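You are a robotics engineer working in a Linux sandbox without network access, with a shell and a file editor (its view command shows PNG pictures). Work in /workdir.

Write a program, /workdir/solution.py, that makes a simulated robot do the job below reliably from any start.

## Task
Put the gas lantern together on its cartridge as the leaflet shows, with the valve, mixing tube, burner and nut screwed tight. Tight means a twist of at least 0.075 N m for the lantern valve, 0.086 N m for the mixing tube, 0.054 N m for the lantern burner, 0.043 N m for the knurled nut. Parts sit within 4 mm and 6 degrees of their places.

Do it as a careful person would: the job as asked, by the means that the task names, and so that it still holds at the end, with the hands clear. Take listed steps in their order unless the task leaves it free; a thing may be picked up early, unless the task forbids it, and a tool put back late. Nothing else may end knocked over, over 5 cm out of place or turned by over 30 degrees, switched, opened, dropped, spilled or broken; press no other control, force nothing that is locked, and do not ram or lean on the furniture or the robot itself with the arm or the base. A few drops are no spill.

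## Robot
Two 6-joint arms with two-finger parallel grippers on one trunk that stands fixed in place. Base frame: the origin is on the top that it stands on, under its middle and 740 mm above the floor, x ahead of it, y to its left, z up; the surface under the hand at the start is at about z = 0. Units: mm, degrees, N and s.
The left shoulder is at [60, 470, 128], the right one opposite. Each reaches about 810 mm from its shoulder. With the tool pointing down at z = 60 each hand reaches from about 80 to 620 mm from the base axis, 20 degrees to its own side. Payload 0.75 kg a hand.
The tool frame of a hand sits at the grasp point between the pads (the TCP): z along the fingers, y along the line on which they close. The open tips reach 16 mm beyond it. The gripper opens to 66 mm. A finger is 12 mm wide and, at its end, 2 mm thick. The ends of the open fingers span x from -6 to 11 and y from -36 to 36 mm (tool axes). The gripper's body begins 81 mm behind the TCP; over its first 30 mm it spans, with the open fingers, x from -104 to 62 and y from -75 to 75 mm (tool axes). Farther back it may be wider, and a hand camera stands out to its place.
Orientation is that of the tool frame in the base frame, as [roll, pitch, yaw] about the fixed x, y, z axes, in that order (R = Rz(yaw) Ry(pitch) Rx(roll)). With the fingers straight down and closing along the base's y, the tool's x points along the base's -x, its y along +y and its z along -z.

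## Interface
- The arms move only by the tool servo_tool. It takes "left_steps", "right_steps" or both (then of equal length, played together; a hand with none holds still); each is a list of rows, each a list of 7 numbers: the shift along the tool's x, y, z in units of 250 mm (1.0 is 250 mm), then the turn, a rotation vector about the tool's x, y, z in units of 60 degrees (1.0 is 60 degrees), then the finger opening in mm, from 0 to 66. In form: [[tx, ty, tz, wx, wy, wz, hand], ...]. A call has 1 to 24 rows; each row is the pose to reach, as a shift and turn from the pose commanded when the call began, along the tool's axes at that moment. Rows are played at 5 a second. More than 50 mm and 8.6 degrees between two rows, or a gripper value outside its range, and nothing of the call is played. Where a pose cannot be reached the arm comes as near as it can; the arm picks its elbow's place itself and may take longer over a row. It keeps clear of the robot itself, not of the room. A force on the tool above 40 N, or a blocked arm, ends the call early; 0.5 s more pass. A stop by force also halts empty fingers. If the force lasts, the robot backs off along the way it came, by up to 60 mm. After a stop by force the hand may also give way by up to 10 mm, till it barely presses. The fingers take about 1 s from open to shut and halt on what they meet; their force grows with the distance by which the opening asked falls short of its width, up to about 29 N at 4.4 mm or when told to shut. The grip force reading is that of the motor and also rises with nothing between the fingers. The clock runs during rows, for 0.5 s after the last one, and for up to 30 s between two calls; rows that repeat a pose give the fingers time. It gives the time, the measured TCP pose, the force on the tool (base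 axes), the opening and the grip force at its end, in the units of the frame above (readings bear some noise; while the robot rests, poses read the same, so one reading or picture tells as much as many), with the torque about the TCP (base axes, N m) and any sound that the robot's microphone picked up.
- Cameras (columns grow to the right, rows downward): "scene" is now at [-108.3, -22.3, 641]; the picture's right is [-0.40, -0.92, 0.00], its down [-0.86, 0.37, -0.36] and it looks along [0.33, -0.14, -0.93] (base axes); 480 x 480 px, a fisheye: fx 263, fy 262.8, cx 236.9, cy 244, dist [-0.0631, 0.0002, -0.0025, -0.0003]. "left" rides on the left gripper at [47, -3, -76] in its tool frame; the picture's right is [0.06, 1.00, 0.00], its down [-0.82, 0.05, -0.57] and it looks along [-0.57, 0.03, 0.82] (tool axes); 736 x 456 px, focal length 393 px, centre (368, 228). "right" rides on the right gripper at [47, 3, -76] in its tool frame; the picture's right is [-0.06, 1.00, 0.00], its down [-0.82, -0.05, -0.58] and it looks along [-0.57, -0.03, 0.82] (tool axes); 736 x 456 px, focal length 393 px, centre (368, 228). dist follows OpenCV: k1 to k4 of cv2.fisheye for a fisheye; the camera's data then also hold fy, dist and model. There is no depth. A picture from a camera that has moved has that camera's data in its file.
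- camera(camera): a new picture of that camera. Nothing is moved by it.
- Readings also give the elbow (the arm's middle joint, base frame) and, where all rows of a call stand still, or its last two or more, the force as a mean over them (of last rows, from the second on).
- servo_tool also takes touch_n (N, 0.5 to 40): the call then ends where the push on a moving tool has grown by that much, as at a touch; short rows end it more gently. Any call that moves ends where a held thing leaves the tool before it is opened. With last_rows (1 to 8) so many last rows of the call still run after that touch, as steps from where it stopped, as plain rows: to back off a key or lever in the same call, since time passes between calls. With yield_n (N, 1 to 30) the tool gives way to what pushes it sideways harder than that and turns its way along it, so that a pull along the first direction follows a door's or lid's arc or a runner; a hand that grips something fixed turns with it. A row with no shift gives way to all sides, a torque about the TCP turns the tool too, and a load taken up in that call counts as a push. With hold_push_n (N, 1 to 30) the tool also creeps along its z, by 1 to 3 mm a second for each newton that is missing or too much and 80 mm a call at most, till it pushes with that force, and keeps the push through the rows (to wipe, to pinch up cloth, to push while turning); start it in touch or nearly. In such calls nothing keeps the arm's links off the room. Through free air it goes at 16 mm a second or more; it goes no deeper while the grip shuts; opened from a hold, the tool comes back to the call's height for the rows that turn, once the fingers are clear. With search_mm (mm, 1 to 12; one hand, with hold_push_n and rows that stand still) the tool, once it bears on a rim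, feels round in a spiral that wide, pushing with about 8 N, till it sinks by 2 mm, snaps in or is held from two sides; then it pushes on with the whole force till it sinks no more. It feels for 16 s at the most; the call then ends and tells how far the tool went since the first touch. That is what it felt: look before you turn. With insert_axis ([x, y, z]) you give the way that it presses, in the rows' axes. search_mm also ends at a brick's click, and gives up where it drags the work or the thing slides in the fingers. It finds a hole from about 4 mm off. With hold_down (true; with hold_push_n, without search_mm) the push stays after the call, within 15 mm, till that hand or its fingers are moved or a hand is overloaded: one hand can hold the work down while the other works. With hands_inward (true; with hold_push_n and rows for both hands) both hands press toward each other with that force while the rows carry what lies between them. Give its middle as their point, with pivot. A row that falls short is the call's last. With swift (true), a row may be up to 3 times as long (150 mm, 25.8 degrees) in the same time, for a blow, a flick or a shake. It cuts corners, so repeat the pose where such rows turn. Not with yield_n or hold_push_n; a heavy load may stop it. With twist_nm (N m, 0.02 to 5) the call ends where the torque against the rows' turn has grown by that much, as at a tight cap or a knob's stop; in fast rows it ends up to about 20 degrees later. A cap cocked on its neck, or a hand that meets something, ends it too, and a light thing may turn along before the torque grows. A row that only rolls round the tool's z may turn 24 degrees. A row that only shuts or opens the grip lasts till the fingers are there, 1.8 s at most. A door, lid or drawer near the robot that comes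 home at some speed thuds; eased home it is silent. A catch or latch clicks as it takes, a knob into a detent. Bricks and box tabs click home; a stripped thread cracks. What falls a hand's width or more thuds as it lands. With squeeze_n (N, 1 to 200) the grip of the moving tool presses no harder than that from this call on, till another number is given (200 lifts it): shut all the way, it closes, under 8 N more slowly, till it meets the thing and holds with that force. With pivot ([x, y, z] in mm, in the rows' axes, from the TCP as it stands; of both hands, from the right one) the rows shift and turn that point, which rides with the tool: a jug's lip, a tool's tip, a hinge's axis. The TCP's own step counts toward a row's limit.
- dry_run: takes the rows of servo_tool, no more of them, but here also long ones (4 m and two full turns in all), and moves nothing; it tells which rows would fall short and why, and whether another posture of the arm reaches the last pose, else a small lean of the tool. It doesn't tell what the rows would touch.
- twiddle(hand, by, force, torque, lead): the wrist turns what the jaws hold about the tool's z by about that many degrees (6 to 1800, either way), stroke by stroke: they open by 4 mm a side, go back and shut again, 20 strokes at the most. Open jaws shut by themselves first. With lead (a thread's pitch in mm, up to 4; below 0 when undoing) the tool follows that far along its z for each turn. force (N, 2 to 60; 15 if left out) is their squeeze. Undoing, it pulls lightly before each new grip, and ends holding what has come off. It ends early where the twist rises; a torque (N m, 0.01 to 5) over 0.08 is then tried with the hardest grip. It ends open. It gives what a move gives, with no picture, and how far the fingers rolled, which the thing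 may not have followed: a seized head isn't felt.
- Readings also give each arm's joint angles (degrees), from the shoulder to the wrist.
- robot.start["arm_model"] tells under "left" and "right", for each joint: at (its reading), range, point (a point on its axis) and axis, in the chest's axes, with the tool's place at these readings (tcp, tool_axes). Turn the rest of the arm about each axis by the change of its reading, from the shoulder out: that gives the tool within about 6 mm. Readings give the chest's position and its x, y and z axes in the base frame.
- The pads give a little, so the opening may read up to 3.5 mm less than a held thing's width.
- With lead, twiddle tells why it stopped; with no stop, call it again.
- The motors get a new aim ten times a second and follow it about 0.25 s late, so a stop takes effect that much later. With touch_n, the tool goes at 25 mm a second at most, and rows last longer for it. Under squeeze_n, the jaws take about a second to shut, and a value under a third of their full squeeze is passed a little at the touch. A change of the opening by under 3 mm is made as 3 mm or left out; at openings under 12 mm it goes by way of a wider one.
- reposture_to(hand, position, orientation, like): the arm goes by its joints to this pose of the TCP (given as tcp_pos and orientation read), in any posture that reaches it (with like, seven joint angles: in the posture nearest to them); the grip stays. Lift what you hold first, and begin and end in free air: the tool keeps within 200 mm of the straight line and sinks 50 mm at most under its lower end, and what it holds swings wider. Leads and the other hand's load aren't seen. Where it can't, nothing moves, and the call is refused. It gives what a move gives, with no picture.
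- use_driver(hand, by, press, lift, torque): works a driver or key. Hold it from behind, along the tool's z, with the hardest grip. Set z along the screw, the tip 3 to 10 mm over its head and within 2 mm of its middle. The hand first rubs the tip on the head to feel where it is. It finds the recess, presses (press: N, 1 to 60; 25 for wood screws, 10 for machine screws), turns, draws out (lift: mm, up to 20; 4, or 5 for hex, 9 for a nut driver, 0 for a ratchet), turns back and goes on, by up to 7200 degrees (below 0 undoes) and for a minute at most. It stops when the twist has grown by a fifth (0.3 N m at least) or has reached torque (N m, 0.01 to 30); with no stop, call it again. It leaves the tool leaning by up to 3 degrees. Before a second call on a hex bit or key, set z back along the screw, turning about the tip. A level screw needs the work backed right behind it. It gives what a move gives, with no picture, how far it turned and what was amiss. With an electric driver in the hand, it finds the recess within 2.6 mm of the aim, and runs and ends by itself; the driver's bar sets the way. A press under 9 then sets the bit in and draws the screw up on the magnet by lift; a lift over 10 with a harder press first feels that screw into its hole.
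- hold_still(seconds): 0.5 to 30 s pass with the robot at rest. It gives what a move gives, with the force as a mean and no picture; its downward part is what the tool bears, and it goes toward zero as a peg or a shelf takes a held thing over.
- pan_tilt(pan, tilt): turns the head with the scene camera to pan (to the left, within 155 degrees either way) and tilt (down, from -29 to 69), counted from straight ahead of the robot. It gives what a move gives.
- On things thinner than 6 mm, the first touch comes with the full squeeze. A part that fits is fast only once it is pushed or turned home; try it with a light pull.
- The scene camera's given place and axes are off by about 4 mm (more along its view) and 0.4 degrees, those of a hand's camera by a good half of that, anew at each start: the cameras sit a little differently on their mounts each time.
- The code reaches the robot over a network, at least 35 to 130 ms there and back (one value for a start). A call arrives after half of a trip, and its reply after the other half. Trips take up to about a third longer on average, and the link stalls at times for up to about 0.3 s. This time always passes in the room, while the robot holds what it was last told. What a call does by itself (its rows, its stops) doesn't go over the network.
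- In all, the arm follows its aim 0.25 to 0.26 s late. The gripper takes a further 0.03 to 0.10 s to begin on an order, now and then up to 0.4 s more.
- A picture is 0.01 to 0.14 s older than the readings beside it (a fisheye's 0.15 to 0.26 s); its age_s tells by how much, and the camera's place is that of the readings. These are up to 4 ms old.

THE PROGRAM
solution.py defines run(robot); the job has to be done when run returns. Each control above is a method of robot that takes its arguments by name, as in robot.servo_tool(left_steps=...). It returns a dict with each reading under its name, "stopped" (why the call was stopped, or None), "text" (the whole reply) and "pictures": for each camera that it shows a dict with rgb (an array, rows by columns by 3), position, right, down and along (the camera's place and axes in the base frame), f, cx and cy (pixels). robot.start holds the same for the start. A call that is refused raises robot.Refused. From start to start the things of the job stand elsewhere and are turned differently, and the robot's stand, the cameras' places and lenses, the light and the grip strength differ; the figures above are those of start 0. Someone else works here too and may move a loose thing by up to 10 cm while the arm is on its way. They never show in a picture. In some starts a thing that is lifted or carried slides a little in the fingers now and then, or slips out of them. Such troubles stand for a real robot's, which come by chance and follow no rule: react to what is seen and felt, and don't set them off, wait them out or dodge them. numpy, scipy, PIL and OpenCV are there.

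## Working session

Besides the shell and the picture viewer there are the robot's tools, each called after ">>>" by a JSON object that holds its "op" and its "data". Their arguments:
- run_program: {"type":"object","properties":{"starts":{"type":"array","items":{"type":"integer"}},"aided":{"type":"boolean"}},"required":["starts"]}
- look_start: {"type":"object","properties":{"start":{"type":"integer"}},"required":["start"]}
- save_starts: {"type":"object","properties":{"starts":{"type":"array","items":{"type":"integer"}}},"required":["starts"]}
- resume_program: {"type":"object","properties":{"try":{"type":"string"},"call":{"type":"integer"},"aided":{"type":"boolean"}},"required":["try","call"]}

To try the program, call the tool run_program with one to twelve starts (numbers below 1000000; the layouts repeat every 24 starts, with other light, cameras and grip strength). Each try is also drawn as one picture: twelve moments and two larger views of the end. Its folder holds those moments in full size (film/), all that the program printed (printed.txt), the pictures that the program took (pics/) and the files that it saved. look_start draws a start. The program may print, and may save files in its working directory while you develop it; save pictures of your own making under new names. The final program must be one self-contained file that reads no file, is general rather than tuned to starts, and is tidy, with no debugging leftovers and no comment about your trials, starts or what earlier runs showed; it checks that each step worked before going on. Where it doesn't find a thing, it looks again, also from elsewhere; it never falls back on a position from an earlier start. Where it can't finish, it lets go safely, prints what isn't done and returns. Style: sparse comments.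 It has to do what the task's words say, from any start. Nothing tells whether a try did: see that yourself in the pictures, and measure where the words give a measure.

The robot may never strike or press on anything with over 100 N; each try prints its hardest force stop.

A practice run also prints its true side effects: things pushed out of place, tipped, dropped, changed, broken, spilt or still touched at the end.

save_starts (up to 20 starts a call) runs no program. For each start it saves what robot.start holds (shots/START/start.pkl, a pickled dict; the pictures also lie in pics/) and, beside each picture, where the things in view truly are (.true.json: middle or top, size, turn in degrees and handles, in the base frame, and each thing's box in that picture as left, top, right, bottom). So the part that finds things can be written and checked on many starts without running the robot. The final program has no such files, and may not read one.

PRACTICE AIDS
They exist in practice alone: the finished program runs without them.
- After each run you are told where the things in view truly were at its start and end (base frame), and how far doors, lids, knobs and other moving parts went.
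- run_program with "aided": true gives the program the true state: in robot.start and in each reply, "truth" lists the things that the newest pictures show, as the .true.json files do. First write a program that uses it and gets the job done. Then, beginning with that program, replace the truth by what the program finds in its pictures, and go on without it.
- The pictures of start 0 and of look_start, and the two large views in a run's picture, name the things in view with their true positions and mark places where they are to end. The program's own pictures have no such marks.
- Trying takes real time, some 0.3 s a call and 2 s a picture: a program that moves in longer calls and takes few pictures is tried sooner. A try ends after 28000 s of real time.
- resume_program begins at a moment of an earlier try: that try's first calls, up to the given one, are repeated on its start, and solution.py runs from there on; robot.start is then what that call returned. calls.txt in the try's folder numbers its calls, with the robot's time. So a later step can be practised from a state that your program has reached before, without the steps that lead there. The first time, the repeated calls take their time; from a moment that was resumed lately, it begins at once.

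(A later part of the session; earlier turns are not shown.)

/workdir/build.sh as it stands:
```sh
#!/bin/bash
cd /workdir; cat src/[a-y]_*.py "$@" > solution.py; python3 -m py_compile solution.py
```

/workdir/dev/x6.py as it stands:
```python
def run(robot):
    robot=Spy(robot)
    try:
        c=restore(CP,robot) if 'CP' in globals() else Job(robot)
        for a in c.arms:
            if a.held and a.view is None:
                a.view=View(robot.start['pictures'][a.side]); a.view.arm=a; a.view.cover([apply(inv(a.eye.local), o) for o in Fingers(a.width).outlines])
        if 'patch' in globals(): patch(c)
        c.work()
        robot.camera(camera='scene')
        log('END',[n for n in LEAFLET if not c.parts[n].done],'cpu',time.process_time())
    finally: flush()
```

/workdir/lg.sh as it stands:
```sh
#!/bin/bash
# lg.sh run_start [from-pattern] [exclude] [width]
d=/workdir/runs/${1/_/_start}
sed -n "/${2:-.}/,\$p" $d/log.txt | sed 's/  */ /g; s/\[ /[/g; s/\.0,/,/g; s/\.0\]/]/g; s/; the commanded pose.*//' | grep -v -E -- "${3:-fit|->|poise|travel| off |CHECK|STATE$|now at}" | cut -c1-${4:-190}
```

```bash
cd /workdir && cp -r src src_v5 && ./build.sh src/z_debug.py dev/x6.py && cat dev/t5.py | head -40 && time python3 dev/t5.py 2>&1 | tail -40
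```

```text
exec(open('/workdir/dev/off.py').read())
import pickle
class Fake:
    def __init__(s,n): s.start=pickle.load(open('/workdir/shots/%d/start.pkl'%n,'rb'))
def truth(n):
    out={}
    for f in glob.glob('/workdir/shots/%d/**/*.true.json'%n,recursive=True):
        j=json.load(open(f))
        for t in (j if isinstance(j,list) else j.get('things',j)): out[t['name']]=t
    return out
def setup(n):
    c=Job(Fake(n)); tr=truth(n)
    for name,p in c.parts.items():
        t=tr.get(NAMES[name])
        if t: p.put(None,pose(np.array(t['centre'])*[1,1,0],rot(t['yaw']*DEG*UP)),spread()); p.found=True
    cart=c.cartridge; t=tr['gas cartridge']; cart.put(None,pose(cart.foot+8*toward((t['yaw']-90)*DEG)),spread())
    t=tr.get('lantern leaflet',dict(yaw=-90,centre=[900,0,0])); a=t['yaw']*DEG
    c.leaflet=pose(np.array(t['centre'])*[1,1,0]-96*toward(a+np.pi/2),rot(a*UP))
    c.parts['jet'].put(c.parts['holder'],pose(4*UP),spread())
    return c
if __name__=='__main__':
  for n in range(24):
    c=setup(n); out=[]
    for name,step in LEAFLET.items():
        p=c.parts[name]
        if not p.found and name!='jet': out.append(name+'?'); continue
        try: pl=c.plan(p)
        except Trouble: pl=None
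        out.append('%s:%s'%(name[:2],'%s%d'%(pl[0].side[0],pl[1]/DEG+.1) if pl else 'NONE%s'%p.foot[:2].round()))
        p.put(c.cartridge,pose(step.home*UP),spread()); p.found=True
    print(n,c.cartridge.foot[:2].round(),*out,flush=True)
0 [170.  -0.] va:l0 je:l0 se:l0 tu:l0 bu:l0 ma:l15 gu:r45 gl:r30 sh:r15 ho:r15 nu:r15
1 [170.  -0.] va:l0 je:l15 se:l0 tu:l0 bu:l0 ma:l15 gu:r45 gl:r30 sh:r15 ho:r15 nu:r15
2 [170.  50.] va:l0 je:l0 se:l0 tu:l0 bu:l0 ma:l15 gu:l45 gl:r30 sh:r30 ho:r30 nu:r15
3 [170.  -0.] va:r0 je:l0 se:l0 tu:l0 bu:l0 ma:l15 gu:l45 gl:r30 sh:r15 ho:r15 nu:r30
4 [170.  -0.] va:l30 je:l0 se:l0 tu:l0 bu:l0 ma:l15 gu:l45 gl:r30 sh:r15 ho:r15 nu:r15
5 [170.  -0.] va:l0 je:l0 se:l0 tu:l0 bu:l0 ma:l15 gu:l45 gl:r30 sh:r15 ho:r15 nu:r15
6 [170.  -0.] va:l0 je:l15 se:l0 tu:l0 bu:l0 ma:l15 gu:l45 gl:r30 sh:r15 ho:r15 nu:r15
7 [170.  50.] va:l30 je:l0 se:l0 tu:l0 bu:l0 ma:l0 gu:l45 gl:r30 sh:l15 ho:r30 nu:r15
8 [170.  50.] va:l0 je:l0 se:l0 tu:l0 bu:l0 ma:l30 gu:l45 gl:r30 sh:r15 ho:r30 nu:r15
9 [170.  -0.] va:l30 je:l0 se:l0 tu:l0 bu:l0 ma:l15 gu:l45 gl:r30 sh:r15 ho:r15 nu:r15
10 [ 129. -100.] va:r0 je:r0 se:r0 tu:r0 bu:r0 ma:r30 gu:l45 gl:r45 sh:l30 ho:l30 nu:r0
11 [170.  -0.] va:l0 je:l0 se:l0 tu:l0 bu:l0 ma:l15 gu:l45 gl:r30 sh:r15 ho:r15 nu:r15
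12 [170.  -0.] va:l0 je:l0 se:l0 tu:l0 bu:l0 ma:l15 gu:l45 gl:r30 sh:r15 ho:r15 nu:r30
13 [170.  -0.] va:l0 je:l0 se:l0 tu:l0 bu:l0 ma:l15 gu:l45 gl:r30 sh:r15 ho:r15 nu:r15
14 [170.  -0.] va:r0 je:l0 se:l0 tu:l0 bu:l0 ma:l15 gu:l45 gl:r30 sh:r15 ho:r15 nu:r15
15 [170.  -0.] va:l30 je:l0 se:l0 tu:l0 bu:l0 ma:l15 gu:l45 gl:r30 sh:r15 ho:r15 nu:r30
16 [170.  -0.] va:l0 je:l15 se:l0 tu:l0 bu:l0 ma:l15 gu:l45 gl:r30 sh:r15 ho:r15 nu:r15
17 [170.  -0.] va:l30 je:l0 se:l0 tu:l0 bu:l0 ma:l15 gu:l45 gl:r30 sh:r15 ho:r15 nu:r15
18 [170.  -0.] va:l0 je:l30 se:l0 tu:l0 bu:l0 ma:l15 gu:r45 gl:r30 sh:l15 ho:r15 nu:r15
19 [170.  -0.] va:l0 je:l0 se:l0 tu:l0 bu:l0 ma:l15 gu:l45 gl:r30 sh:r15 ho:r15 nu:r15
20 [170.  -0.] va:l0 je:l15 se:l0 tu:l0 bu:l0 ma:l15 gu:l45 gl:r30 sh:r15 ho:r15 nu:r15
21 [170.  -0.] va:l0 je:l0 se:l0 tu:l0 bu:l0 ma:l15 gu:r45 gl:r30 sh:r15 ho:r15 nu:r15
22 [170.  -0.] va:l0 je:l0 se:l0 tu:l30 bu:l0 ma:l15 gu:l45 gl:r30 sh:r15 ho:r15 nu:r15
23 [170.  -0.] va:l0 je:l0 se:l0 tu:l0 bu:l0 ma:l15 gu:l45 gl:r30 sh:r15 ho:r15 nu:r15
real	2m43.893s
user	2m43.269s
sys	0m0.182s
```

>>> {"op": "run_program", "data": {"starts": [31,37,25,26,28,30,34,42], "aided": true}}

```text
start 31: the program ran to its end; ended at 1763 s after 846 calls; force stops 0; side effects: none; picture: runs/038_start31/film.png
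truly, at the start (base frame, mm): globe seat middle [58.0, 208.0, 8.0], turned -83.0 degrees; mesh mantle middle [247.0, 329.0, 15.0], turned -110.0 degrees; wire guard middle [231.0, -132.0, 36.0], turned -89.0 degrees; glass globe middle [229.0, -270.0, 50.0], turned -100.0 degrees; heat shield middle [97.0, -104.0, 7.0], turned -84.0 degrees; lantern hood middle [23.0, -223.0, 13.0], turned -102.0 degrees; lantern valve middle [-10.0, 100.0, 22.0], turned -97.0 degrees; mixing tube middle [227.0, 185.0, 28.0], turned -79.0 degrees; lantern burner middle [379.0, 211.0, 47.0], turned -108.0 degrees; knurled nut middle [30.0, -130.0, 10.0], turned -104.0 degrees; lantern leaflet middle [424.0, -235.0, 133.0], turned -90.0 degrees; gas cartridge middle [178.0, 50.0, 48.0], turned -90.0 degrees; jet holder middle [158.0, 261.0, 6.0], turned -90.0 degrees
truly, at the end (base frame, mm): globe seat middle [178.0, 48.0, 124.0], turned -95.0 degrees; wire guard middle [177.0, 49.0, 155.0], turned -88.0 degrees; glass globe middle [178.0, 48.0, 169.0], turned -76.0 degrees; lantern hood middle [179.0, 47.0, 237.0], turned -125.0 degrees; knurled nut middle [178.0, 48.0, 259.0], turned -147.0 degrees; jet holder middle [157.0, 263.0, 6.0], turned -90.0 degrees; lantern leaflet middle [424.0, -235.0, 133.0], turned -90.0 degrees
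burner: it does not go on
The lantern is put together.

start 37: the program ran to its end; ended at 1444 s after 681 calls; force stops 0; side effects: none; picture: runs/038_start37/film.png
truly, at the start (base frame, mm): globe seat middle [82.0, 278.0, 8.0], turned -113.0 degrees; mesh mantle middle [202.0, 260.0, 15.0], turned -98.0 degrees; wire guard middle [277.0, -134.0, 36.0], turned -80.0 degrees; glass globe middle [286.0, -294.0, 50.0], turned -103.0 degrees; heat shield middle [137.0, -148.0, 7.0], turned -112.0 degrees; lantern hood middle [102.0, -282.0, 13.0], turned -87.0 degrees; lantern valve middle [56.0, 144.0, 22.0], turned -94.0 degrees; mixing tube middle [293.0, 97.0, 28.0], turned -65.0 degrees; lantern burner middle [334.0, 169.0, 47.0], turned -58.0 degrees; knurled nut middle [42.0, -105.0, 10.0], turned -115.0 degrees; lantern leaflet middle [480.0, -242.0, 133.0], turned -82.0 degrees; gas cartridge middle [178.0, 0.0, 48.0], turned -90.0 degrees; jet holder middle [230.0, 160.0, 6.0], turned -106.0 degrees
truly, at the end (base frame, mm): globe seat middle [173.0, 5.0, 124.0], turned -119.0 degrees; wire guard middle [173.0, 6.0, 155.0], turned -76.0 degrees; glass globe middle [173.0, 5.0, 169.0], turned -65.0 degrees; lantern hood middle [174.0, 5.0, 237.0], turned -150.0 degrees; mixing tube middle [173.0, 5.0, 147.0], turned -82.0 degrees; knurled nut middle [173.0, 5.0, 259.0], turned -118.0 degrees; lantern leaflet middle [480.0, -242.0, 133.0], turned -82.0 degrees; jet holder middle [229.0, 161.0, 6.0], turned -106.0 degrees
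The lantern is put together.

start 25: the program ran to its end; ended at 1424 s after 678 calls; force stops 0; side effects: none; picture: runs/038_start25/film.png
truly, at the start (base frame, mm): globe seat middle [85.0, 311.0, 8.0], turned -91.0 degrees; mesh mantle middle [234.0, 211.0, 15.0], turned -96.0 degrees; wire guard middle [264.0, -137.0, 36.0], turned -88.0 degrees; glass globe middle [211.0, -285.0, 50.0], turned -59.0 degrees; heat shield middle [121.0, -165.0, 7.0], turned -87.0 degrees; lantern hood middle [5.0, -291.0, 13.0], turned -85.0 degrees; lantern valve middle [87.0, 164.0, 22.0], turned -79.0 degrees; mixing tube middle [278.0, 149.0, 28.0], turned -63.0 degrees; lantern burner middle [385.0, 172.0, 47.0], turned -90.0 degrees; knurled nut middle [0.0, -161.0, 10.0], turned -101.0 degrees; lantern leaflet middle [452.0, -227.0, 133.0], turned -80.0 degrees; gas cartridge middle [178.0, 0.0, 48.0], turned -90.0 degrees; jet holder middle [165.0, 122.0, 6.0], turned -96.0 degrees
truly, at the end (base frame, mm): globe seat middle [178.0, 11.0, 124.0], turned -71.0 degrees; wire guard middle [179.0, 11.0, 155.0], turned -53.0 degrees; glass globe middle [178.0, 12.0, 169.0], turned -39.0 degrees; lantern hood middle [178.0, 13.0, 237.0], turned 165.0 degrees; knurled nut middle [178.0, 12.0, 259.0], turned -132.0 degrees; lantern leaflet middle [452.0, -227.0, 133.0], turned -80.0 degrees; jet holder middle [166.0, 124.0, 6.0], turned -96.0 degrees
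The lantern is put together.

start 26: the program ran to its end; ended at 1481 s after 712 calls; force stops 0; side effects: none; picture: runs/038_start26/film.png
truly, at the start (base frame, mm): globe seat middle [12.0, 214.0, 8.0], turned -75.0 degrees; mesh mantle middle [102.0, 313.0, 15.0], turned -57.0 degrees; wire guard middle [241.0, -128.0, 36.0], turned -112.0 degrees; glass globe middle [251.0, -295.0, 50.0], turned -66.0 degrees; heat shield middle [129.0, -80.0, 7.0], turned -103.0 degrees; lantern hood middle [87.0, -234.0, 13.0], turned -61.0 degrees; lantern valve middle [-13.0, 113.0, 22.0], turned -70.0 degrees; mixing tube middle [265.0, 229.0, 28.0], turned -63.0 degrees; lantern burner middle [237.0, 337.0, 47.0], turned -77.0 degrees; knurled nut middle [22.0, -134.0, 10.0], turned -103.0 degrees; gas cartridge middle [178.0, 50.0, 48.0], turned -90.0 degrees; lantern leaflet middle [462.0, -256.0, 133.0], turned -102.0 degrees; jet holder middle [190.0, 199.0, 6.0], turned -101.0 degrees
truly, at the end (base frame, mm): globe seat middle [172.0, 50.0, 124.0], turned -56.0 degrees; wire guard middle [173.0, 50.0, 155.0], turned -109.0 degrees; glass globe middle [173.0, 50.0, 169.0], turned -32.0 degrees; lantern hood middle [172.0, 50.0, 237.0], turned -83.0 degrees; mixing tube middle [172.0, 51.0, 147.0], turned -137.0 degrees; knurled nut middle [172.0, 51.0, 259.0], turned -139.0 degrees; lantern leaflet middle [462.0, -256.0, 133.0], turned -102.0 degrees; jet holder middle [190.0, 200.0, 6.0], turned -101.0 degrees
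The lantern is put together.

start 28: the program ran to its end; ended at 1462 s after 705 calls; force stops 1, the hardest at 77 N; side effects: none; picture: runs/038_start28/film.png
truly, at the start (base frame, mm): gas jet middle [262.0, 135.0, 15.0], turned -119.0 degrees; globe seat middle [64.0, 293.0, 8.0], turned -101.0 degrees; mesh mantle middle [145.0, 159.0, 15.0], turned -74.0 degrees; wire guard middle [242.0, -176.0, 36.0], turned -63.0 degrees; glass globe middle [197.0, -341.0, 50.0], turned -98.0 degrees; heat shield middle [138.0, -139.0, 7.0], turned -88.0 degrees; lantern hood middle [100.0, -290.0, 13.0], turned -90.0 degrees; lantern valve middle [-10.0, 95.0, 22.0], turned -58.0 degrees; mixing tube middle [340.0, 75.0, 28.0], turned -73.0 degrees; lantern burner middle [324.0, 174.0, 47.0], turned -69.0 degrees; knurled nut middle [60.0, -120.0, 10.0], turned -115.0 degrees; gas cartridge middle [178.0, 0.0, 48.0], turned -90.0 degrees; jet holder middle [262.0, 135.0, 6.0], turned -119.0 degrees; lantern leaflet middle [463.0, -200.0, 133.0], turned -96.0 degrees
truly, at the end (base frame, mm): globe seat middle [174.0, 3.0, 124.0], turned 145.0 degrees; wire guard middle [173.0, 1.0, 155.0], turned -55.0 degrees; glass globe middle [173.0, 3.0, 169.0], turned -144.0 degrees; lantern hood middle [173.0, 3.0, 237.0], turned -167.0 degrees; knurled nut middle [173.0, 3.0, 259.0], turned -135.0 degrees; lantern leaflet middle [463.0, -200.0, 133.0], turned -96.0 degrees; jet holder middle [261.0, 136.0, 6.0], turned -119.0 degrees
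valve: it is not where it was
globe: stopped in row 6 (right hand): the force on the tool passed its limit at 77 N (the readings are from after the stop); the commanded pose is now the measured one
The lantern is put together.

start 30: the program ran to its end; ended at 1516 s after 730 calls; force stops 0; side effects: none; picture: runs/038_start30/film.png
truly, at the start (base frame, mm): globe seat middle [62.0, 292.0, 8.0], turned -96.0 degrees; mesh mantle middle [42.0, 174.0, 15.0], turned -84.0 degrees; wire guard middle [332.0, -91.0, 36.0], turned -115.0 degrees; glass globe middle [286.0, -293.0, 50.0], turned -65.0 degrees; heat shield middle [155.0, -189.0, 7.0], turned -82.0 degrees; lantern hood middle [-6.0, -268.0, 13.0], turned -89.0 degrees; lantern valve middle [51.0, 110.0, 22.0], turned -123.0 degrees; mixing tube middle [259.0, 138.0, 28.0], turned -103.0 degrees; lantern burner middle [330.0, 169.0, 47.0], turned -88.0 degrees; knurled nut middle [17.0, -101.0, 10.0], turned -70.0 degrees; lantern leaflet middle [504.0, -331.0, 133.0], turned -92.0 degrees; gas cartridge middle [178.0, 0.0, 48.0], turned -90.0 degrees; jet holder middle [169.0, 131.0, 6.0], turned -98.0 degrees
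truly, at the end (base frame, mm): globe seat middle [170.0, -1.0, 124.0], turned -93.0 degrees; mesh mantle middle [170.0, -2.0, 199.0], turned -64.0 degrees; wire guard middle [170.0, -2.0, 155.0], turned -138.0 degrees; glass globe middle [170.0, -1.0, 169.0], turned -30.0 degrees; lantern hood middle [170.0, -1.0, 237.0], turned -122.0 degrees; mixing tube middle [170.0, -1.0, 147.0], turned -141.0 degrees; lantern burner middle [170.0, -1.0, 212.0], turned -128.0 degrees; knurled nut middle [170.0, -1.0, 259.0], turned -65.0 degrees; lantern leaflet middle [504.0, -331.0, 133.0], turned -92.0 degrees; jet holder middle [169.0, 132.0, 6.0], turned -98.0 degrees
seat: it slid in the fingers
The lantern is put together.

start 34: the program ran to its end; ended at 1508 s after 720 calls; force stops 0; side effects: none; picture: runs/038_start34/film.png
truly, at the start (base frame, mm): globe seat middle [290.0, -355.0, 8.0], turned 128.0 degrees; mesh mantle middle [191.0, -416.0, 15.0], turned 66.0 degrees; wire guard middle [63.0, 116.0, 36.0], turned 81.0 degrees; glass globe middle [-5.0, 229.0, 50.0], turned 97.0 degrees; heat shield middle [217.0, 22.0, 7.0], turned 86.0 degrees; lantern hood middle [225.0, 190.0, 13.0], turned 122.0 degrees; lantern valve middle [232.0, -250.0, 22.0], turned 66.0 degrees; mixing tube middle [21.0, -286.0, 28.0], turned 104.0 degrees; lantern burner middle [-33.0, -268.0, 47.0], turned 114.0 degrees; knurled nut middle [322.0, -10.0, 10.0], turned 53.0 degrees; gas cartridge middle [122.0, -100.0, 48.0], turned 90.0 degrees; jet holder middle [27.0, -228.0, 6.0], turned 78.0 degrees
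truly, at the end (base frame, mm): globe seat middle [132.0, -102.0, 124.0], turned 175.0 degrees; wire guard middle [132.0, -103.0, 155.0], turned 127.0 degrees; glass globe middle [132.0, -102.0, 169.0], turned 65.0 degrees; lantern hood middle [132.0, -102.0, 237.0], turned 82.0 degrees; lantern burner middle [131.0, -102.0, 212.0], turned 135.0 degrees; knurled nut middle [131.0, -102.0, 259.0], turned 61.0 degrees; jet holder middle [27.0, -228.0, 6.0], turned 78.0 degrees; gas cartridge middle [123.0, -102.0, 48.0], turned 88.0 degrees
mantle: it slid in the fingers
mantle: it is not seen in the hand
mantle: it slid in the fingers
The lantern is put together.

start 42: the program ran to its end; ended at 1490 s after 713 calls; force stops 0; side effects: none; picture: runs/038_start42/film.png
truly, at the start (base frame, mm): globe seat middle [32.0, 288.0, 8.0], turned -77.0 degrees; mesh mantle middle [127.0, 224.0, 15.0], turned -57.0 degrees; wire guard middle [255.0, -147.0, 36.0], turned -109.0 degrees; glass globe middle [262.0, -278.0, 50.0], turned -75.0 degrees; heat shield middle [74.0, -152.0, 7.0], turned -81.0 degrees; lantern hood middle [145.0, -310.0, 13.0], turned -88.0 degrees; lantern valve middle [9.0, 171.0, 22.0], turned -78.0 degrees; mixing tube middle [284.0, 213.0, 28.0], turned -103.0 degrees; lantern burner middle [213.0, 226.0, 47.0], turned -108.0 degrees; knurled nut middle [2.0, -179.0, 10.0], turned -109.0 degrees; lantern leaflet middle [434.0, -311.0, 133.0], turned -86.0 degrees; gas cartridge middle [178.0, 0.0, 48.0], turned -90.0 degrees; jet holder middle [46.0, 87.0, 6.0], turned -91.0 degrees
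truly, at the end (base frame, mm): globe seat middle [176.0, 0.0, 124.0], turned -70.0 degrees; wire guard middle [176.0, 2.0, 155.0], turned -90.0 degrees; glass globe middle [175.0, 1.0, 169.0], turned -48.0 degrees; lantern hood middle [176.0, 0.0, 237.0], turned 14.0 degrees; knurled nut middle [176.0, 0.0, 259.0], turned -153.0 degrees; lantern leaflet middle [434.0, -311.0, 133.0], turned -86.0 degrees
guard: stopped in row 5 (right hand): the held thing left the tool; the commanded pose is now the measured one
The lantern is put together.
```

```bash
cd /workdir && ./lg.sh 038_28 "CHECKPOINT guard$" "XXXX" 220 | head -90
```

```text
[444] CHECKPOINT guard
[444] plan globe 30.5 right [30. 117.36 76.21] 
[444] travel spare 1 via 0
[445] travel spare 4 via 0
[447] fit globe score 0.48 n 224 share 0.50 d 226 (0.1s)
[447] -> globe True surprise 2.6 moved [0.32 -0.4 -0.12] [-0.02 -0.07 -0. ]
[447] fit shield score 0.67 n 138 share 1.00 d 369 (0.0s)
[447] -> shield True surprise 0.7 moved [0.25 0.14 0.15] [0.03 -0.02 -0.02]
[447] fit hood score 0.70 n 229 share 0.86 d 285 (0.0s)
[447] -> hood True surprise 0.1 moved [-0.02 0.01 0.01] [0.01 0.01 -0. ]
[449] fit globe score 0.46 n 386 share 0.73 d 196 (0.1s)
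[449] -> globe True surprise 5.2 moved [0.19 -0.32 -0.03] [0.01 -0.04 0.01]
[450] REPLY servo_tool stopped in row 6 (right hand): the force on the tool passed its limit at 77 N (the reading []
[450] TROUBLE globe stopped in row 6 (right hand): the force on the tool passed its limit at 77 N (the readings are from after the stop)
[451] truth T([196, -332] z[0, 101] y-100.0 t1 @451) T([179, 2] z[0, 95] y-93.0 t0 @451)
[451] plan globe 27.5 right [30. 117.26 76.21] 
[451] travel spare 7 via 0
[453] fit globe score 0.30 n 265 share 0.62 d 233 (0.1s)
[453] fit globe score 0.44 n 281 share 0.66 d 233 (0.0s)
[453] -> globe False surprise 1023.6 moved [0. 0. 0.] [0. 0. 0.]
[453] -> globe True surprise 1.9 moved [-0.18 9.06 0.02] [-0.08 -0.04 -0.14]
[453] fit shield score 0.65 n 134 share 1.00 d 375 (0.0s)
[453] fit shield score 0.65 n 134 share 1.00 d 375 (0.0s)
[453] -> shield True surprise 0.4 moved [0.18 0.06 0.02] [0. -0.01 -0.02]
[453] fit hood score 0.72 n 263 share 1.00 d 289 (0.0s)
[453] -> hood True surprise 0.1 moved [-0.01 -0.01 -0.02] [0.01 -0. 0. ]
[455] fit globe score 0.43 n 420 share 0.80 d 196 (0.1s)
[455] -> globe True surprise 3.7 moved [-0.17 -0.3 0.09] [0.02 0.01 -0.21]
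[457] poise [1.5 0.27 0.09] [0.07 -0.08 0.05 -0.11 0.29 0.2 ]
[458] poise [0.17 0.31 0.42] [0.01 -0.09 0.06 -0.08 -0.06 -0.2 ]
[461] closed [0.47 -0.03 1.39] width 58.8
[464] fit globe score 0.37 n 397 share 0.60 d 163 (0.2s)
[464] -> globe True surprise 4.0 moved [0.14 0.2 0.37] [-0.82 -0.87 0. ]
[464] held [43.35 -0.22 85.38] [-31.09 0.01] width 58.8 T([203, -343] z[34, 134] y-100.0 t0 @464)
[464] CHECKPOINT globe_held
[464] vantage 0.90 [-23.81 -97.02 0. ]
[464] travel spare 2 via 0
[466] fit globe score 0.42 n 394 share 0.60 d 164 (0.2s)
[466] -> globe True surprise 10.0 moved [-0.17 0.34 -0.06] [-0.03 0.07 0.01]
[466] fit mantle score 0.51 n 86 share 1.00 d 292 (0.0s)
[466] fit mantle score 0.52 n 86 share 1.00 d 292 (0.0s)
[466] -> mantle True surprise 3.2 moved [0.04 -0.62 -0.28] [0.04 0.02 -0.02]
[466] fit burner score 0.54 n 79 share 0.90 d 307 (0.0s)
[466] -> burner True surprise 1.6 moved [-0. -0.26 -0.13] [0.01 0.01 -0.01]
[466] fit seat score 0.34 n 65 share 0.19 d 348 (0.1s)
[466] vantage True True foot [-21.38 -95.99 272.66] lag1 -0.1 q6 -2.8 Mz 0.03 w 58.8 in [43.11 0.02 85.59] [-31.14 -0.05] T([149, -95] z[272, 374] y-142.0 t1 @466)
[470] fit globe score 0.44 n 376 share 0.57 d 164 (0.2s)
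[470] -> globe False surprise 47.0 moved [0. 0. 0.] [0. 0. 0.]
[470] -> globe True surprise 14.7 moved [0.25 0.43 -0.83] [0.73 -0.27 0.02]
[470] fit burner score 0.56 n 89 share 0.65 d 191 (0.1s)
[470] fit burner score 0.56 n 89 share 0.65 d 191 (0.1s)
[470] -> burner True surprise 2.4 moved [-0.15 -0.12 -0.11] [0.02 -0.02 -0. ]
[470] fit mantle score 0.23 n 44 share 0.31 d 177 (0.1s)
[471] poise [-0.75 0.74 0.16] [-0.12 0.28 -0.01 0.04 0.12 -0.11]
[472] poise [-0.12 -0.47 -0.17] [0.04 0.24 0. -0.08 -0.11 0.03]
[473] gate foot [0.52 2.68 182.86] lag1 0.1 q6 -3.0 Mz 0.03 w 58.8
[475] fit mantle score 0.51 n 212 share 1.00 d 120 (0.2s)
[475] fit mantle score 0.52 n 212 share 1.00 d 120 (0.1s)
[475] -> mantle True surprise 1.9 moved [-0.13 -0.17 -0.17] [-0.07 0.04 0. ]
[475] fit burner score 0.56 n 212 share 0.94 d 134 (0.1s)
[475] -> burner True surprise 8.6 moved [-0.14 -0.37 -0.2 ] [0.01 0.02 -0.01]
[475] fit seat score 0.36 n 166 share 0.25 d 175 (0.1s)
[476] poise [0.61 -1.85 -0.3 ] [0.08 0.41 0.07 0.08 -0.44 -0.08]
[477] poise [-0.52 2.3 1.08] [-0.09 0.09 0.05 -0.13 0.4 0.4 ]
[478] poise [-0.05 -0.06 -0.46] [-0.03 0.05 -0.09 0.06 0.08 -0.08]
[479] gate foot [0.38 0.87 119.27] lag1 0.2 q6 -3.0 Mz 0.01 w 58.8
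[480] fit mantle score 0.56 n 218 share 1.00 d 113 (0.2s)
[480] fit mantle score 0.57 n 218 share 1.00 d 113 (0.0s)
[480] -> mantle True surprise 0.7 moved [-0.08 -0.02 -0.03] [-0.09 0.03 -0. ]
[480] fit burner score 0.54 n 240 share 1.00 d 126 (0.1s)
[480] -> burner True surprise 2.9 moved [-0.1 -0.11 -0.08] [0. 0.02 -0.01]
[480] fit tube score 0.55 n 50 share 0.47 d 164 (0.1s)
[480] -> tube True surprise 0.6 moved [0.04 0.07 0.03] [-0. -0. 0.]
[481] rests foot [0.3 0.92 118.47] lag1 0.3 q6 -3.0 Mz -0.03 w 58.8
[485] fit mantle score 0.61 n 164 share 1.00 d 155 (0.1s)
[485] fit mantle score 0.61 n 163 share 1.00 d 155 (0.0s)
[485] -> mantle True surprise 0.4 moved [-0.17 0.04 -0.04] [-0.02 0.02 0. ]
[485] fit burner score 0.53 n 168 share 1.00 d 170 (0.1s)
[485] -> burner True surprise 2.2 moved [0.03 0.28 -0.01] [0.03 -0.01 0. ]
[485] fit seat score 0.35 n 146 share 0.26 d 210 (0.1s)
[485] fit globe score 0.39 n 308 share 0.78 d 208 (0.1s)
[485] -> globe True surprise 0.2 moved [-0.24 0.04 0.5 ] [0.08 -0.01 0. ]
[485] inspect [-0.23 0.04 0.26] [-0.01 -0.08] T([171, 2] z[119, 219] y-141.0 t0 @485) T([179, 2] z[0, 95] y-93.0 t0 @485)
[485] CHECKPOINT globe
[485] plan shield 40.7 right [15. 75.8 76.31] 
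[485] travel spare -1 via 1
[487] fit shield score 0.71 n 252 share 0.80 d 166 (0.1s)
[487] -> shield True surprise 0.7 moved [0.08 -0.01 0.07] [0.01 -0.01 0.01]
[487] fit cartridge score 0.62 n 352 share 0.82 d 268 (0.1s)
[487] -> cartridge True surprise 6.0 moved [0.19 0.37 0.3 ] [0.03 -0.01 -0. ]
```

```bash
cd /workdir && cat mont.py | head -20; sed -n 445,453p runs/038_start28/calls.txt | cut -c1-900; python3 mont.py 038_28 447 449 453 455
```

```text
import sys,cv2,numpy as np,glob
# mont.py run n1 n2 ... -> /tmp/m.jpg (overlay pictures by call number)
d='/workdir/runs/'+sys.argv[1].replace('_','_start'); ims=[]
for n in sys.argv[2:]:
    im=cv2.imread('%s/v%03d.jpg'%(d,int(n)))
    if im is None: print('missing',n); continue
    if len(sys.argv)>3: im=cv2.resize(im,(736,456),interpolation=cv2.INTER_AREA)
    cv2.putText(im,n,(5,20),0,.7,(0,255,0),2); ims.append(im)
if len(ims)>1:
    while len(ims)%2: ims.append(ims[0]*0)
    ims=[np.vstack([np.hstack(ims[i:i+2]) for i in range(0,len(ims),2)])]
cv2.imwrite('/tmp/m.jpg',ims[0],[cv2.IMWRITE_JPEG_QUALITY,92])
445 939.5 s servo_tool
446 944.5 s servo_tool
447 944.6 s camera
448 946.8 s servo_tool
449 946.9 s camera
450 948.8 s servo_tool
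451 948.8 s camera
452 951.7 s servo_tool
453 951.8 s camera
```

View /tmp/m.jpg

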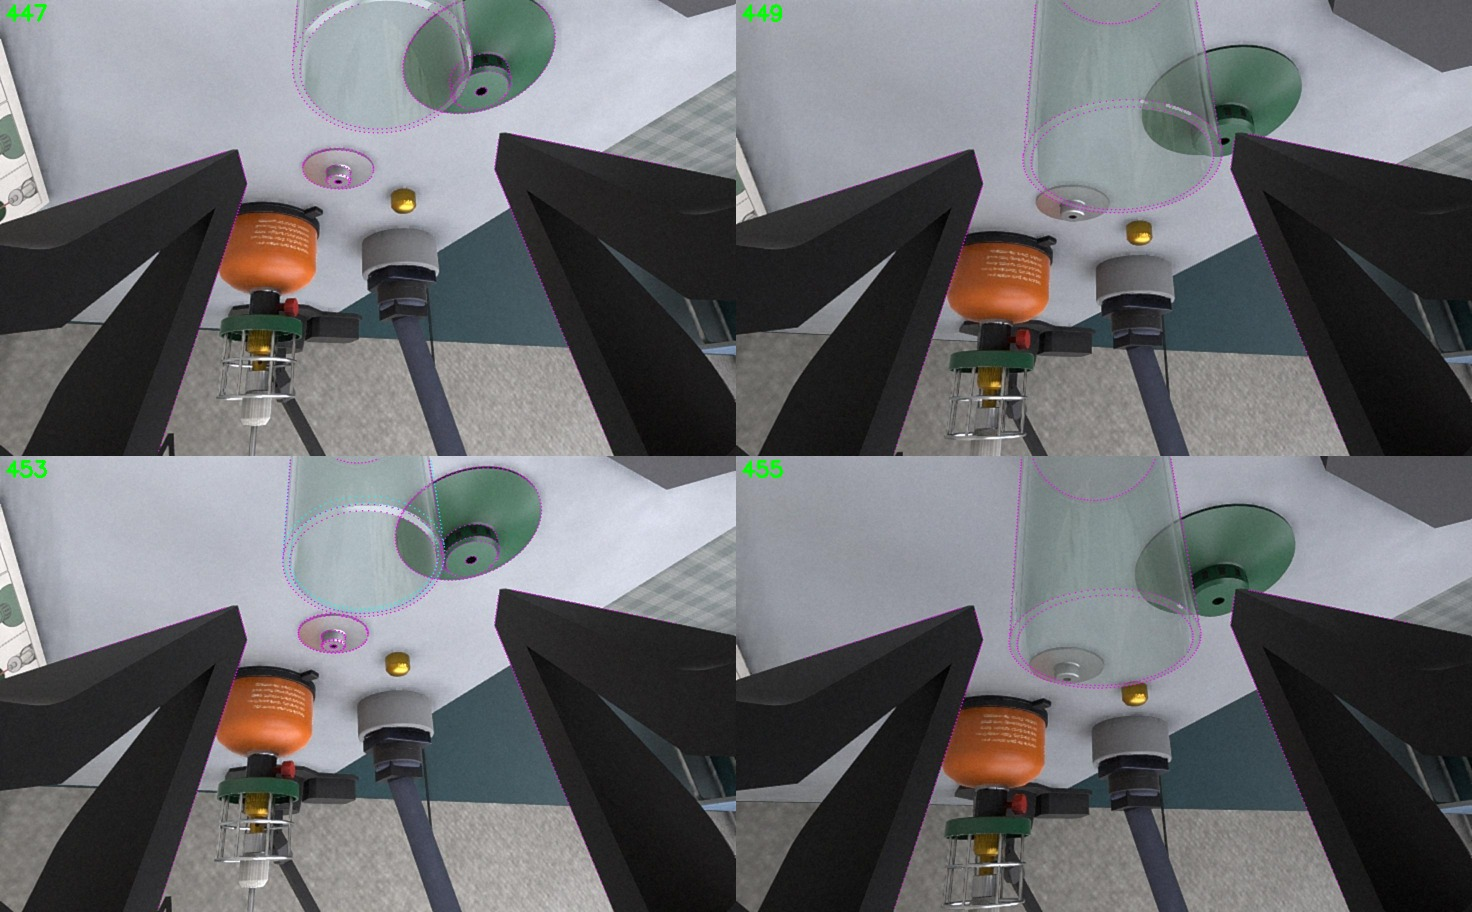

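```bash
cd /workdir && ./lg.sh 038_31 "CHECKPOINT tube$" "fit|->|travel|CHECK|poise" 200 | head -48; echo ======; ./lg.sh 038_30 "CHECKPOINT jet$" "travel|CHECK|poise" 170 | head -60
```

```text
[339] plan burner 44.0 left [0. -38.8 -74.51] 
[351] closed [-0.85 0.35 0.01] width 23.1
[354] held [-1.04 0.03 21.44] [0.06 -0.12] width 23.1 T([378, 211] z[36, 130] y-108.0 t0 @354)
[354] vantage 1.11 [-36.73 -3.53 0. ]
[356] vantage True True foot [-36.36 -5.23 189.64] lag1 -2.5 q6 0.3 Mz -0.01 w 23.1 in [-1.07 0.06 21.89] [-0.13 -0.14] T([138, 44] z[189, 284] y-143.0 t0 @356)
[364] gate foot [0.72 -1.37 171.87] lag1 0.4 q6 -4.6 Mz -0.03 w 23.1
[369] gate foot [-0.35 -0.22 171.83] lag1 0.5 q6 -4.6 Mz 0.02 w 23.1
[373] gate foot [1.39 -0.79 172.09] lag1 0.5 q6 -4.8 Mz 0.02 w 23.1
[378] gate foot [-0.66 -0.51 171.95] lag1 0.5 q6 -4.6 Mz -0.01 w 23.1
[384] gate foot [0.55 1.39 173.06] lag1 0.6 q6 -5.0 Mz 0.03 w 23.1
[391] gate foot [-0.74 -1.45 172.39] lag1 0.5 q6 -4.7 Mz 0.01 w 23.1
[398] gate foot [-0.24 0.53 172.18] lag1 0.5 q6 -4.9 Mz 0.0 w 23.1
[403] gate foot [1.35 -2.71 173.28] lag1 0.7 q6 -5.0 Mz -0.01 w 23.1
[408] gate foot [2.88 1.52 173.94] lag1 0.7 q6 -5.1 Mz 0.02 w 23.1
[414] gate foot [-2.72 -2.05 173.86] lag1 0.7 q6 -4.3 Mz -0.02 w 23.1
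[420] gate foot [-0.59 2.78 173.9 ] lag1 0.8 q6 -4.9 Mz 0.01 w 23.1
[424] gate foot [0.27 -4.64 173.73] lag1 0.6 q6 -4.7 Mz -0.02 w 23.1
[428] gate foot [-1.5 -0.16 172.67] lag1 0.6 q6 -4.6 Mz -0.01 w 23.1
[432] gate foot [2.7 -2.26 173.66] lag1 0.7 q6 -5.3 Mz 0.01 w 23.1
[433] TROUBLE burner it does not go on < assemble mount lower w [23.1, 66]
[434] truth T([176, 47] z[177, 271] y-145.0 t0 @434) T([183, 47] z[0, 95] y-97.0 t0 @434)
[435] vantage 1.15 [-36.73 -3.53 0. ]
[437] vantage True True foot [-35.43 -5.59 192.36] lag1 -2.1 q6 -0.3 Mz -0.03 w 23.1 in [-0.91 0.16 22.1 ] [-2.38 -0.65] T([139, 44] z[192, 287] y-145.0 t0 @437)
[445] gate foot [-0.14 -0.91 167.8 ] lag1 -0.0 q6 -4.9 Mz 0.04 w 23.1
[447] rests foot [-0.09 -0.98 167.78] lag1 0.2 q6 -4.9 Mz 0.02 w 23.1
[462] closed [0.02 -1.2 -1.2 ] width 23.1
[464] stroke lag -0.14 foot [-0.09 -0.96 168.85] lag1 0.5 q6 -149.9 Mz 0.02 w 23.1
[466] turned 0.40 of 3.2 free
[468] now at [0.2 -0.34 168.83] T([174, 48] z[168, 262] y70.0 t0 @468) T([182, 47] z[0, 95] y-97.0 t0 @468)
[475] closed [0.04 1.25 -0.23] width 23.1
[478] stroke lag -0.08 foot [0.39 -0.45 167.83] lag1 0.2 q6 -149.9 Mz 0.05 w 23.1
[480] turned 1.28 of 3.2 free
[482] now at [0.19 -0.32 168.02] T([174, 48] z[167, 261] y112.0 t0 @482) T([182, 47] z[0, 95] y-97.0 t0 @482)
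[486] closed [0.23 0.26 -0.56] width 22.9
[489] stroke lag 0.01 foot [0.63 -0.55 167.15] lag1 0.4 q6 -150.0 Mz 0.02 w 22.9
[491] turned 2.17 of 3.2 free
[493] now at [0.16 -0.28 167.11] T([174, 48] z[166, 260] y154.0 t0 @493) T([182, 47] z[0, 95] y-97.0 t0 @493)
[500] closed [-0.02 -0.66 0.63] width 23.1
[505] REPLY servo_tool stopped in row 8 (left hand): the torque grew by the amount asked
[507] REPLY servo_tool stopped in row 3 (left hand): the torque grew by the amount asked
[514] twists True [88.7 57.78 97.55] lag -1.10 foot [0.67 -0.74 166.15] lag1 1.4 q6 -126.4 Mz 0.13 w 23.1
[516] turned 2.98 of 3.2 tight
[518] inspect [-0.07 -0.17 -0.01] [-0.01 0.1 ] T([174, 48] z[165, 259] y-140.0 t0 @518) T([182, 47] z[0, 95] y-97.0 t0 @518)
[518] plan mantle 44.0 left [0. -36.62 -74.61] 
[531] closed [0.04 -0.67 0.51] width 26.8
[534] held [0.45 -0.02 26.73] [-0.19 0.1 ] width 26.8 T([246, 329] z[37, 67] y-111.0 t0 @534)
[534] vantage 1.14 [-38.83 -3.66 0. ]
[536] vantage True True foot [-40.66 -4.26 272.68] lag1 -0.1 q6 0.5 Mz 0.02 w 26.8 in [0.58 -0.03 26.59] [-0.18 0.12] T([133, 44] z[273, 303] y-149.0 t0 @536)
======
[163] plan seat 43.7 left [0. -87.82 -76.35] 
[165] fit seat score 0.69 n 630 share 0.64 d 171 (0.1s)
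[165] -> seat True surprise 2.0 moved [-0.01 0.27 -0.02] [0.01 0.02 -0.02]
[167] fit seat score 0.66 n 714 share 0.56 d 134 (0.1s)
[167] -> seat True surprise 1.1 moved [-0.05 -0.09 0.11] [0.02 -0.02 0.01]
[175] closed [-1.04 -0.2 0.18] width 0.6
[178] fit seat score 0.64 n 668 share 0.46 d 117 (0.2s)
[178] -> seat True surprise 6.1 moved [0.65 2.14 -1.42] [0.11 -1.09 -0.29]
[178] held [2.09 -40.17 27.17] [-0.07 -1.2 ] width 0.6 T([62, 294] z[34, 52] y-99.0 t1 @178)
[178] vantage 1.03 [-66.76 -4.26 0. ]
[180] fit seat score 0.66 n 669 share 0.45 d 117 (0.2s)
[180] -> seat True surprise 1.6 moved [0.09 0.06 -0.04] [0.13 -0.23 -0.01]
[180] fit valve score 0.64 n 177 share 0.85 d 183 (0.0s)
[180] fit valve score 0.63 n 177 share 0.85 d 183 (0.0s)
[180] -> valve True surprise 2.2 moved [0.24 -0.12 0.05] [0.01 -0.01 -0. ]
[180] fit jet score 0.59 n 58 share 0.63 d 151 (0.0s)
[180] -> jet True surprise 0.4 moved [0.03 -0.11 -0.06] [0.1 0. -0.01]
[180] fit cartridge score 0.66 n 120 share 0.48 d 266 (0.1s)
[180] -> cartridge True surprise 0.8 moved [0.08 0.04 0.01] [-0. -0.02 0.01]
[180] vantage True True foot [-66.18 -3.77 156.39] lag1 -0.1 q6 -1.5 Mz 0.01 w 0.6 in [2.12 -40.07 27.2 ] [-0.14 -1.45] T([104, -3] z[156, 172] y-87.0 t0 @180)
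[183] fit seat score 0.66 n 669 share 0.45 d 117 (0.2s)
[183] -> seat True surprise 0.2 moved [0.03 0.01 0. ] [-0.02 -0.08 -0. ]
[183] fit jet score 0.77 n 29 share 1.00 d 146 (0.0s)
[183] fit jet score 0.27 n 66 share 1.00 d 150 (0.0s)
[183] -> jet True surprise 5.4 moved [0.25 -0.4 -0.37] [0.2 0.15 0.08]
[187] gate foot [0.15 0.25 135.45] lag1 0.1 q6 -9.5 Mz -0.03 w 0.6
[188] fit seat score 0.67 n 662 share 0.45 d 117 (0.2s)
[188] -> seat True surprise 0.4 moved [0.03 -0.02 0.07] [-0.09 -0.12 0. ]
[188] fit jet score 0.70 n 86 share 1.00 d 130 (0.0s)
[188] -> jet True surprise 5.4 moved [0.32 -0.25 -0.3 ] [-0.03 -0.05 0.02]
[193] gate foot [1.21 -1.16 124.34] lag1 0.2 q6 -9.7 Mz -0.06 w 0.6
[194] fit seat score 0.36 n 611 share 0.42 d 115 (0.2s)
[194] fit seat score 0.65 n 610 share 0.41 d 113 (0.1s)
[194] -> seat False surprise 536.0 moved [0. 0. 0.] [0. 0. 0.]
[194] -> seat True surprise 4.9 moved [-1.08 -0. 4.89] [-1.39 6.03 -0.04]
[194] fit jet score 0.77 n 106 share 1.00 d 119 (0.0s)
[194] -> jet True surprise 1.0 moved [0.09 -0.05 -0. ] [0.01 -0.04 -0.11]
[194] TROUBLE seat it slid in the fingers < assemble mount lower w [0.6, 65.9]
[195] truth T([171, 0] z[124, 149] y-87.0 t7 @195) T([179, 0] z[0, 95] y-90.0 t0 @195)
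[196] vantage 1.03 [-66.76 -4.26 0. ]
[198] fit seat score 0.31 n 668 share 0.45 d 115 (0.2s)
[198] fit seat score 0.66 n 670 share 0.46 d 117 (0.1s)
[198] -> seat False surprise 527.2 moved [0. 0. 0.] [0. 0. 0.]
[198] -> seat True surprise 4.6 moved [1.51 0.17 -4.62] [1.92 -5.71 -0.03]
[198] fit valve score 0.63 n 169 share 0.88 d 185 (0.0s)
[198] fit valve score 0.63 n 169 share 0.88 d 185 (0.0s)
[198] -> valve True surprise 2.8 moved [-0.23 -0.06 -0.11] [-0. 0.01 -0. ]
[198] fit jet score 0.59 n 68 share 0.84 d 153 (0.0s)
[198] -> jet True surprise 0.6 moved [-0.04 -0.03 -0.09] [0.01 -0.03 0.01]
[198] fit cartridge score 0.65 n 85 share 0.40 d 267 (0.1s)
[198] -> cartridge True surprise 0.3 moved [-0.03 0.04 -0. ] [0. 0. 0.]
[198] vantage True True foot [-63.68 -6.66 154.66] lag1 -2.5 q6 0.5 Mz 0.0 w 0.6 in [2.27 -40.06 27.01] [-0.59 -1.44] T([106, -6] z[149, 175] y-87.0 t6 @198)
[201] fit seat score 0.66 n 670 share 0.46 d 117 (0.2s)
[201] -> seat True surprise 0.3 moved [0.03 0.01 -0.06] [0.02 -0.1 -0. ]
[201] fit jet score 0.72 n 46 share 1.00 d 145 (0.0s)
[201] fit jet score 0.69 n 48 share 1.00 d 145 (0.0s)
[201] -> jet True surprise 0.9 moved [-0.07 -0.04 0.1 ] [-0.01 -0.03 -0.02]
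[201] fit cartridge score 0.73 n 68 share 0.39 d 259 (0.1s)
[201] -> cartridge True surprise 0.3 moved [-0.02 -0.08 0.01] [-0.01 0.01 -0. ]
[206] gate foot [0.58 -0.55 134.06] lag1 0.0 q6 -9.8 Mz -0.04 w 0.6
```

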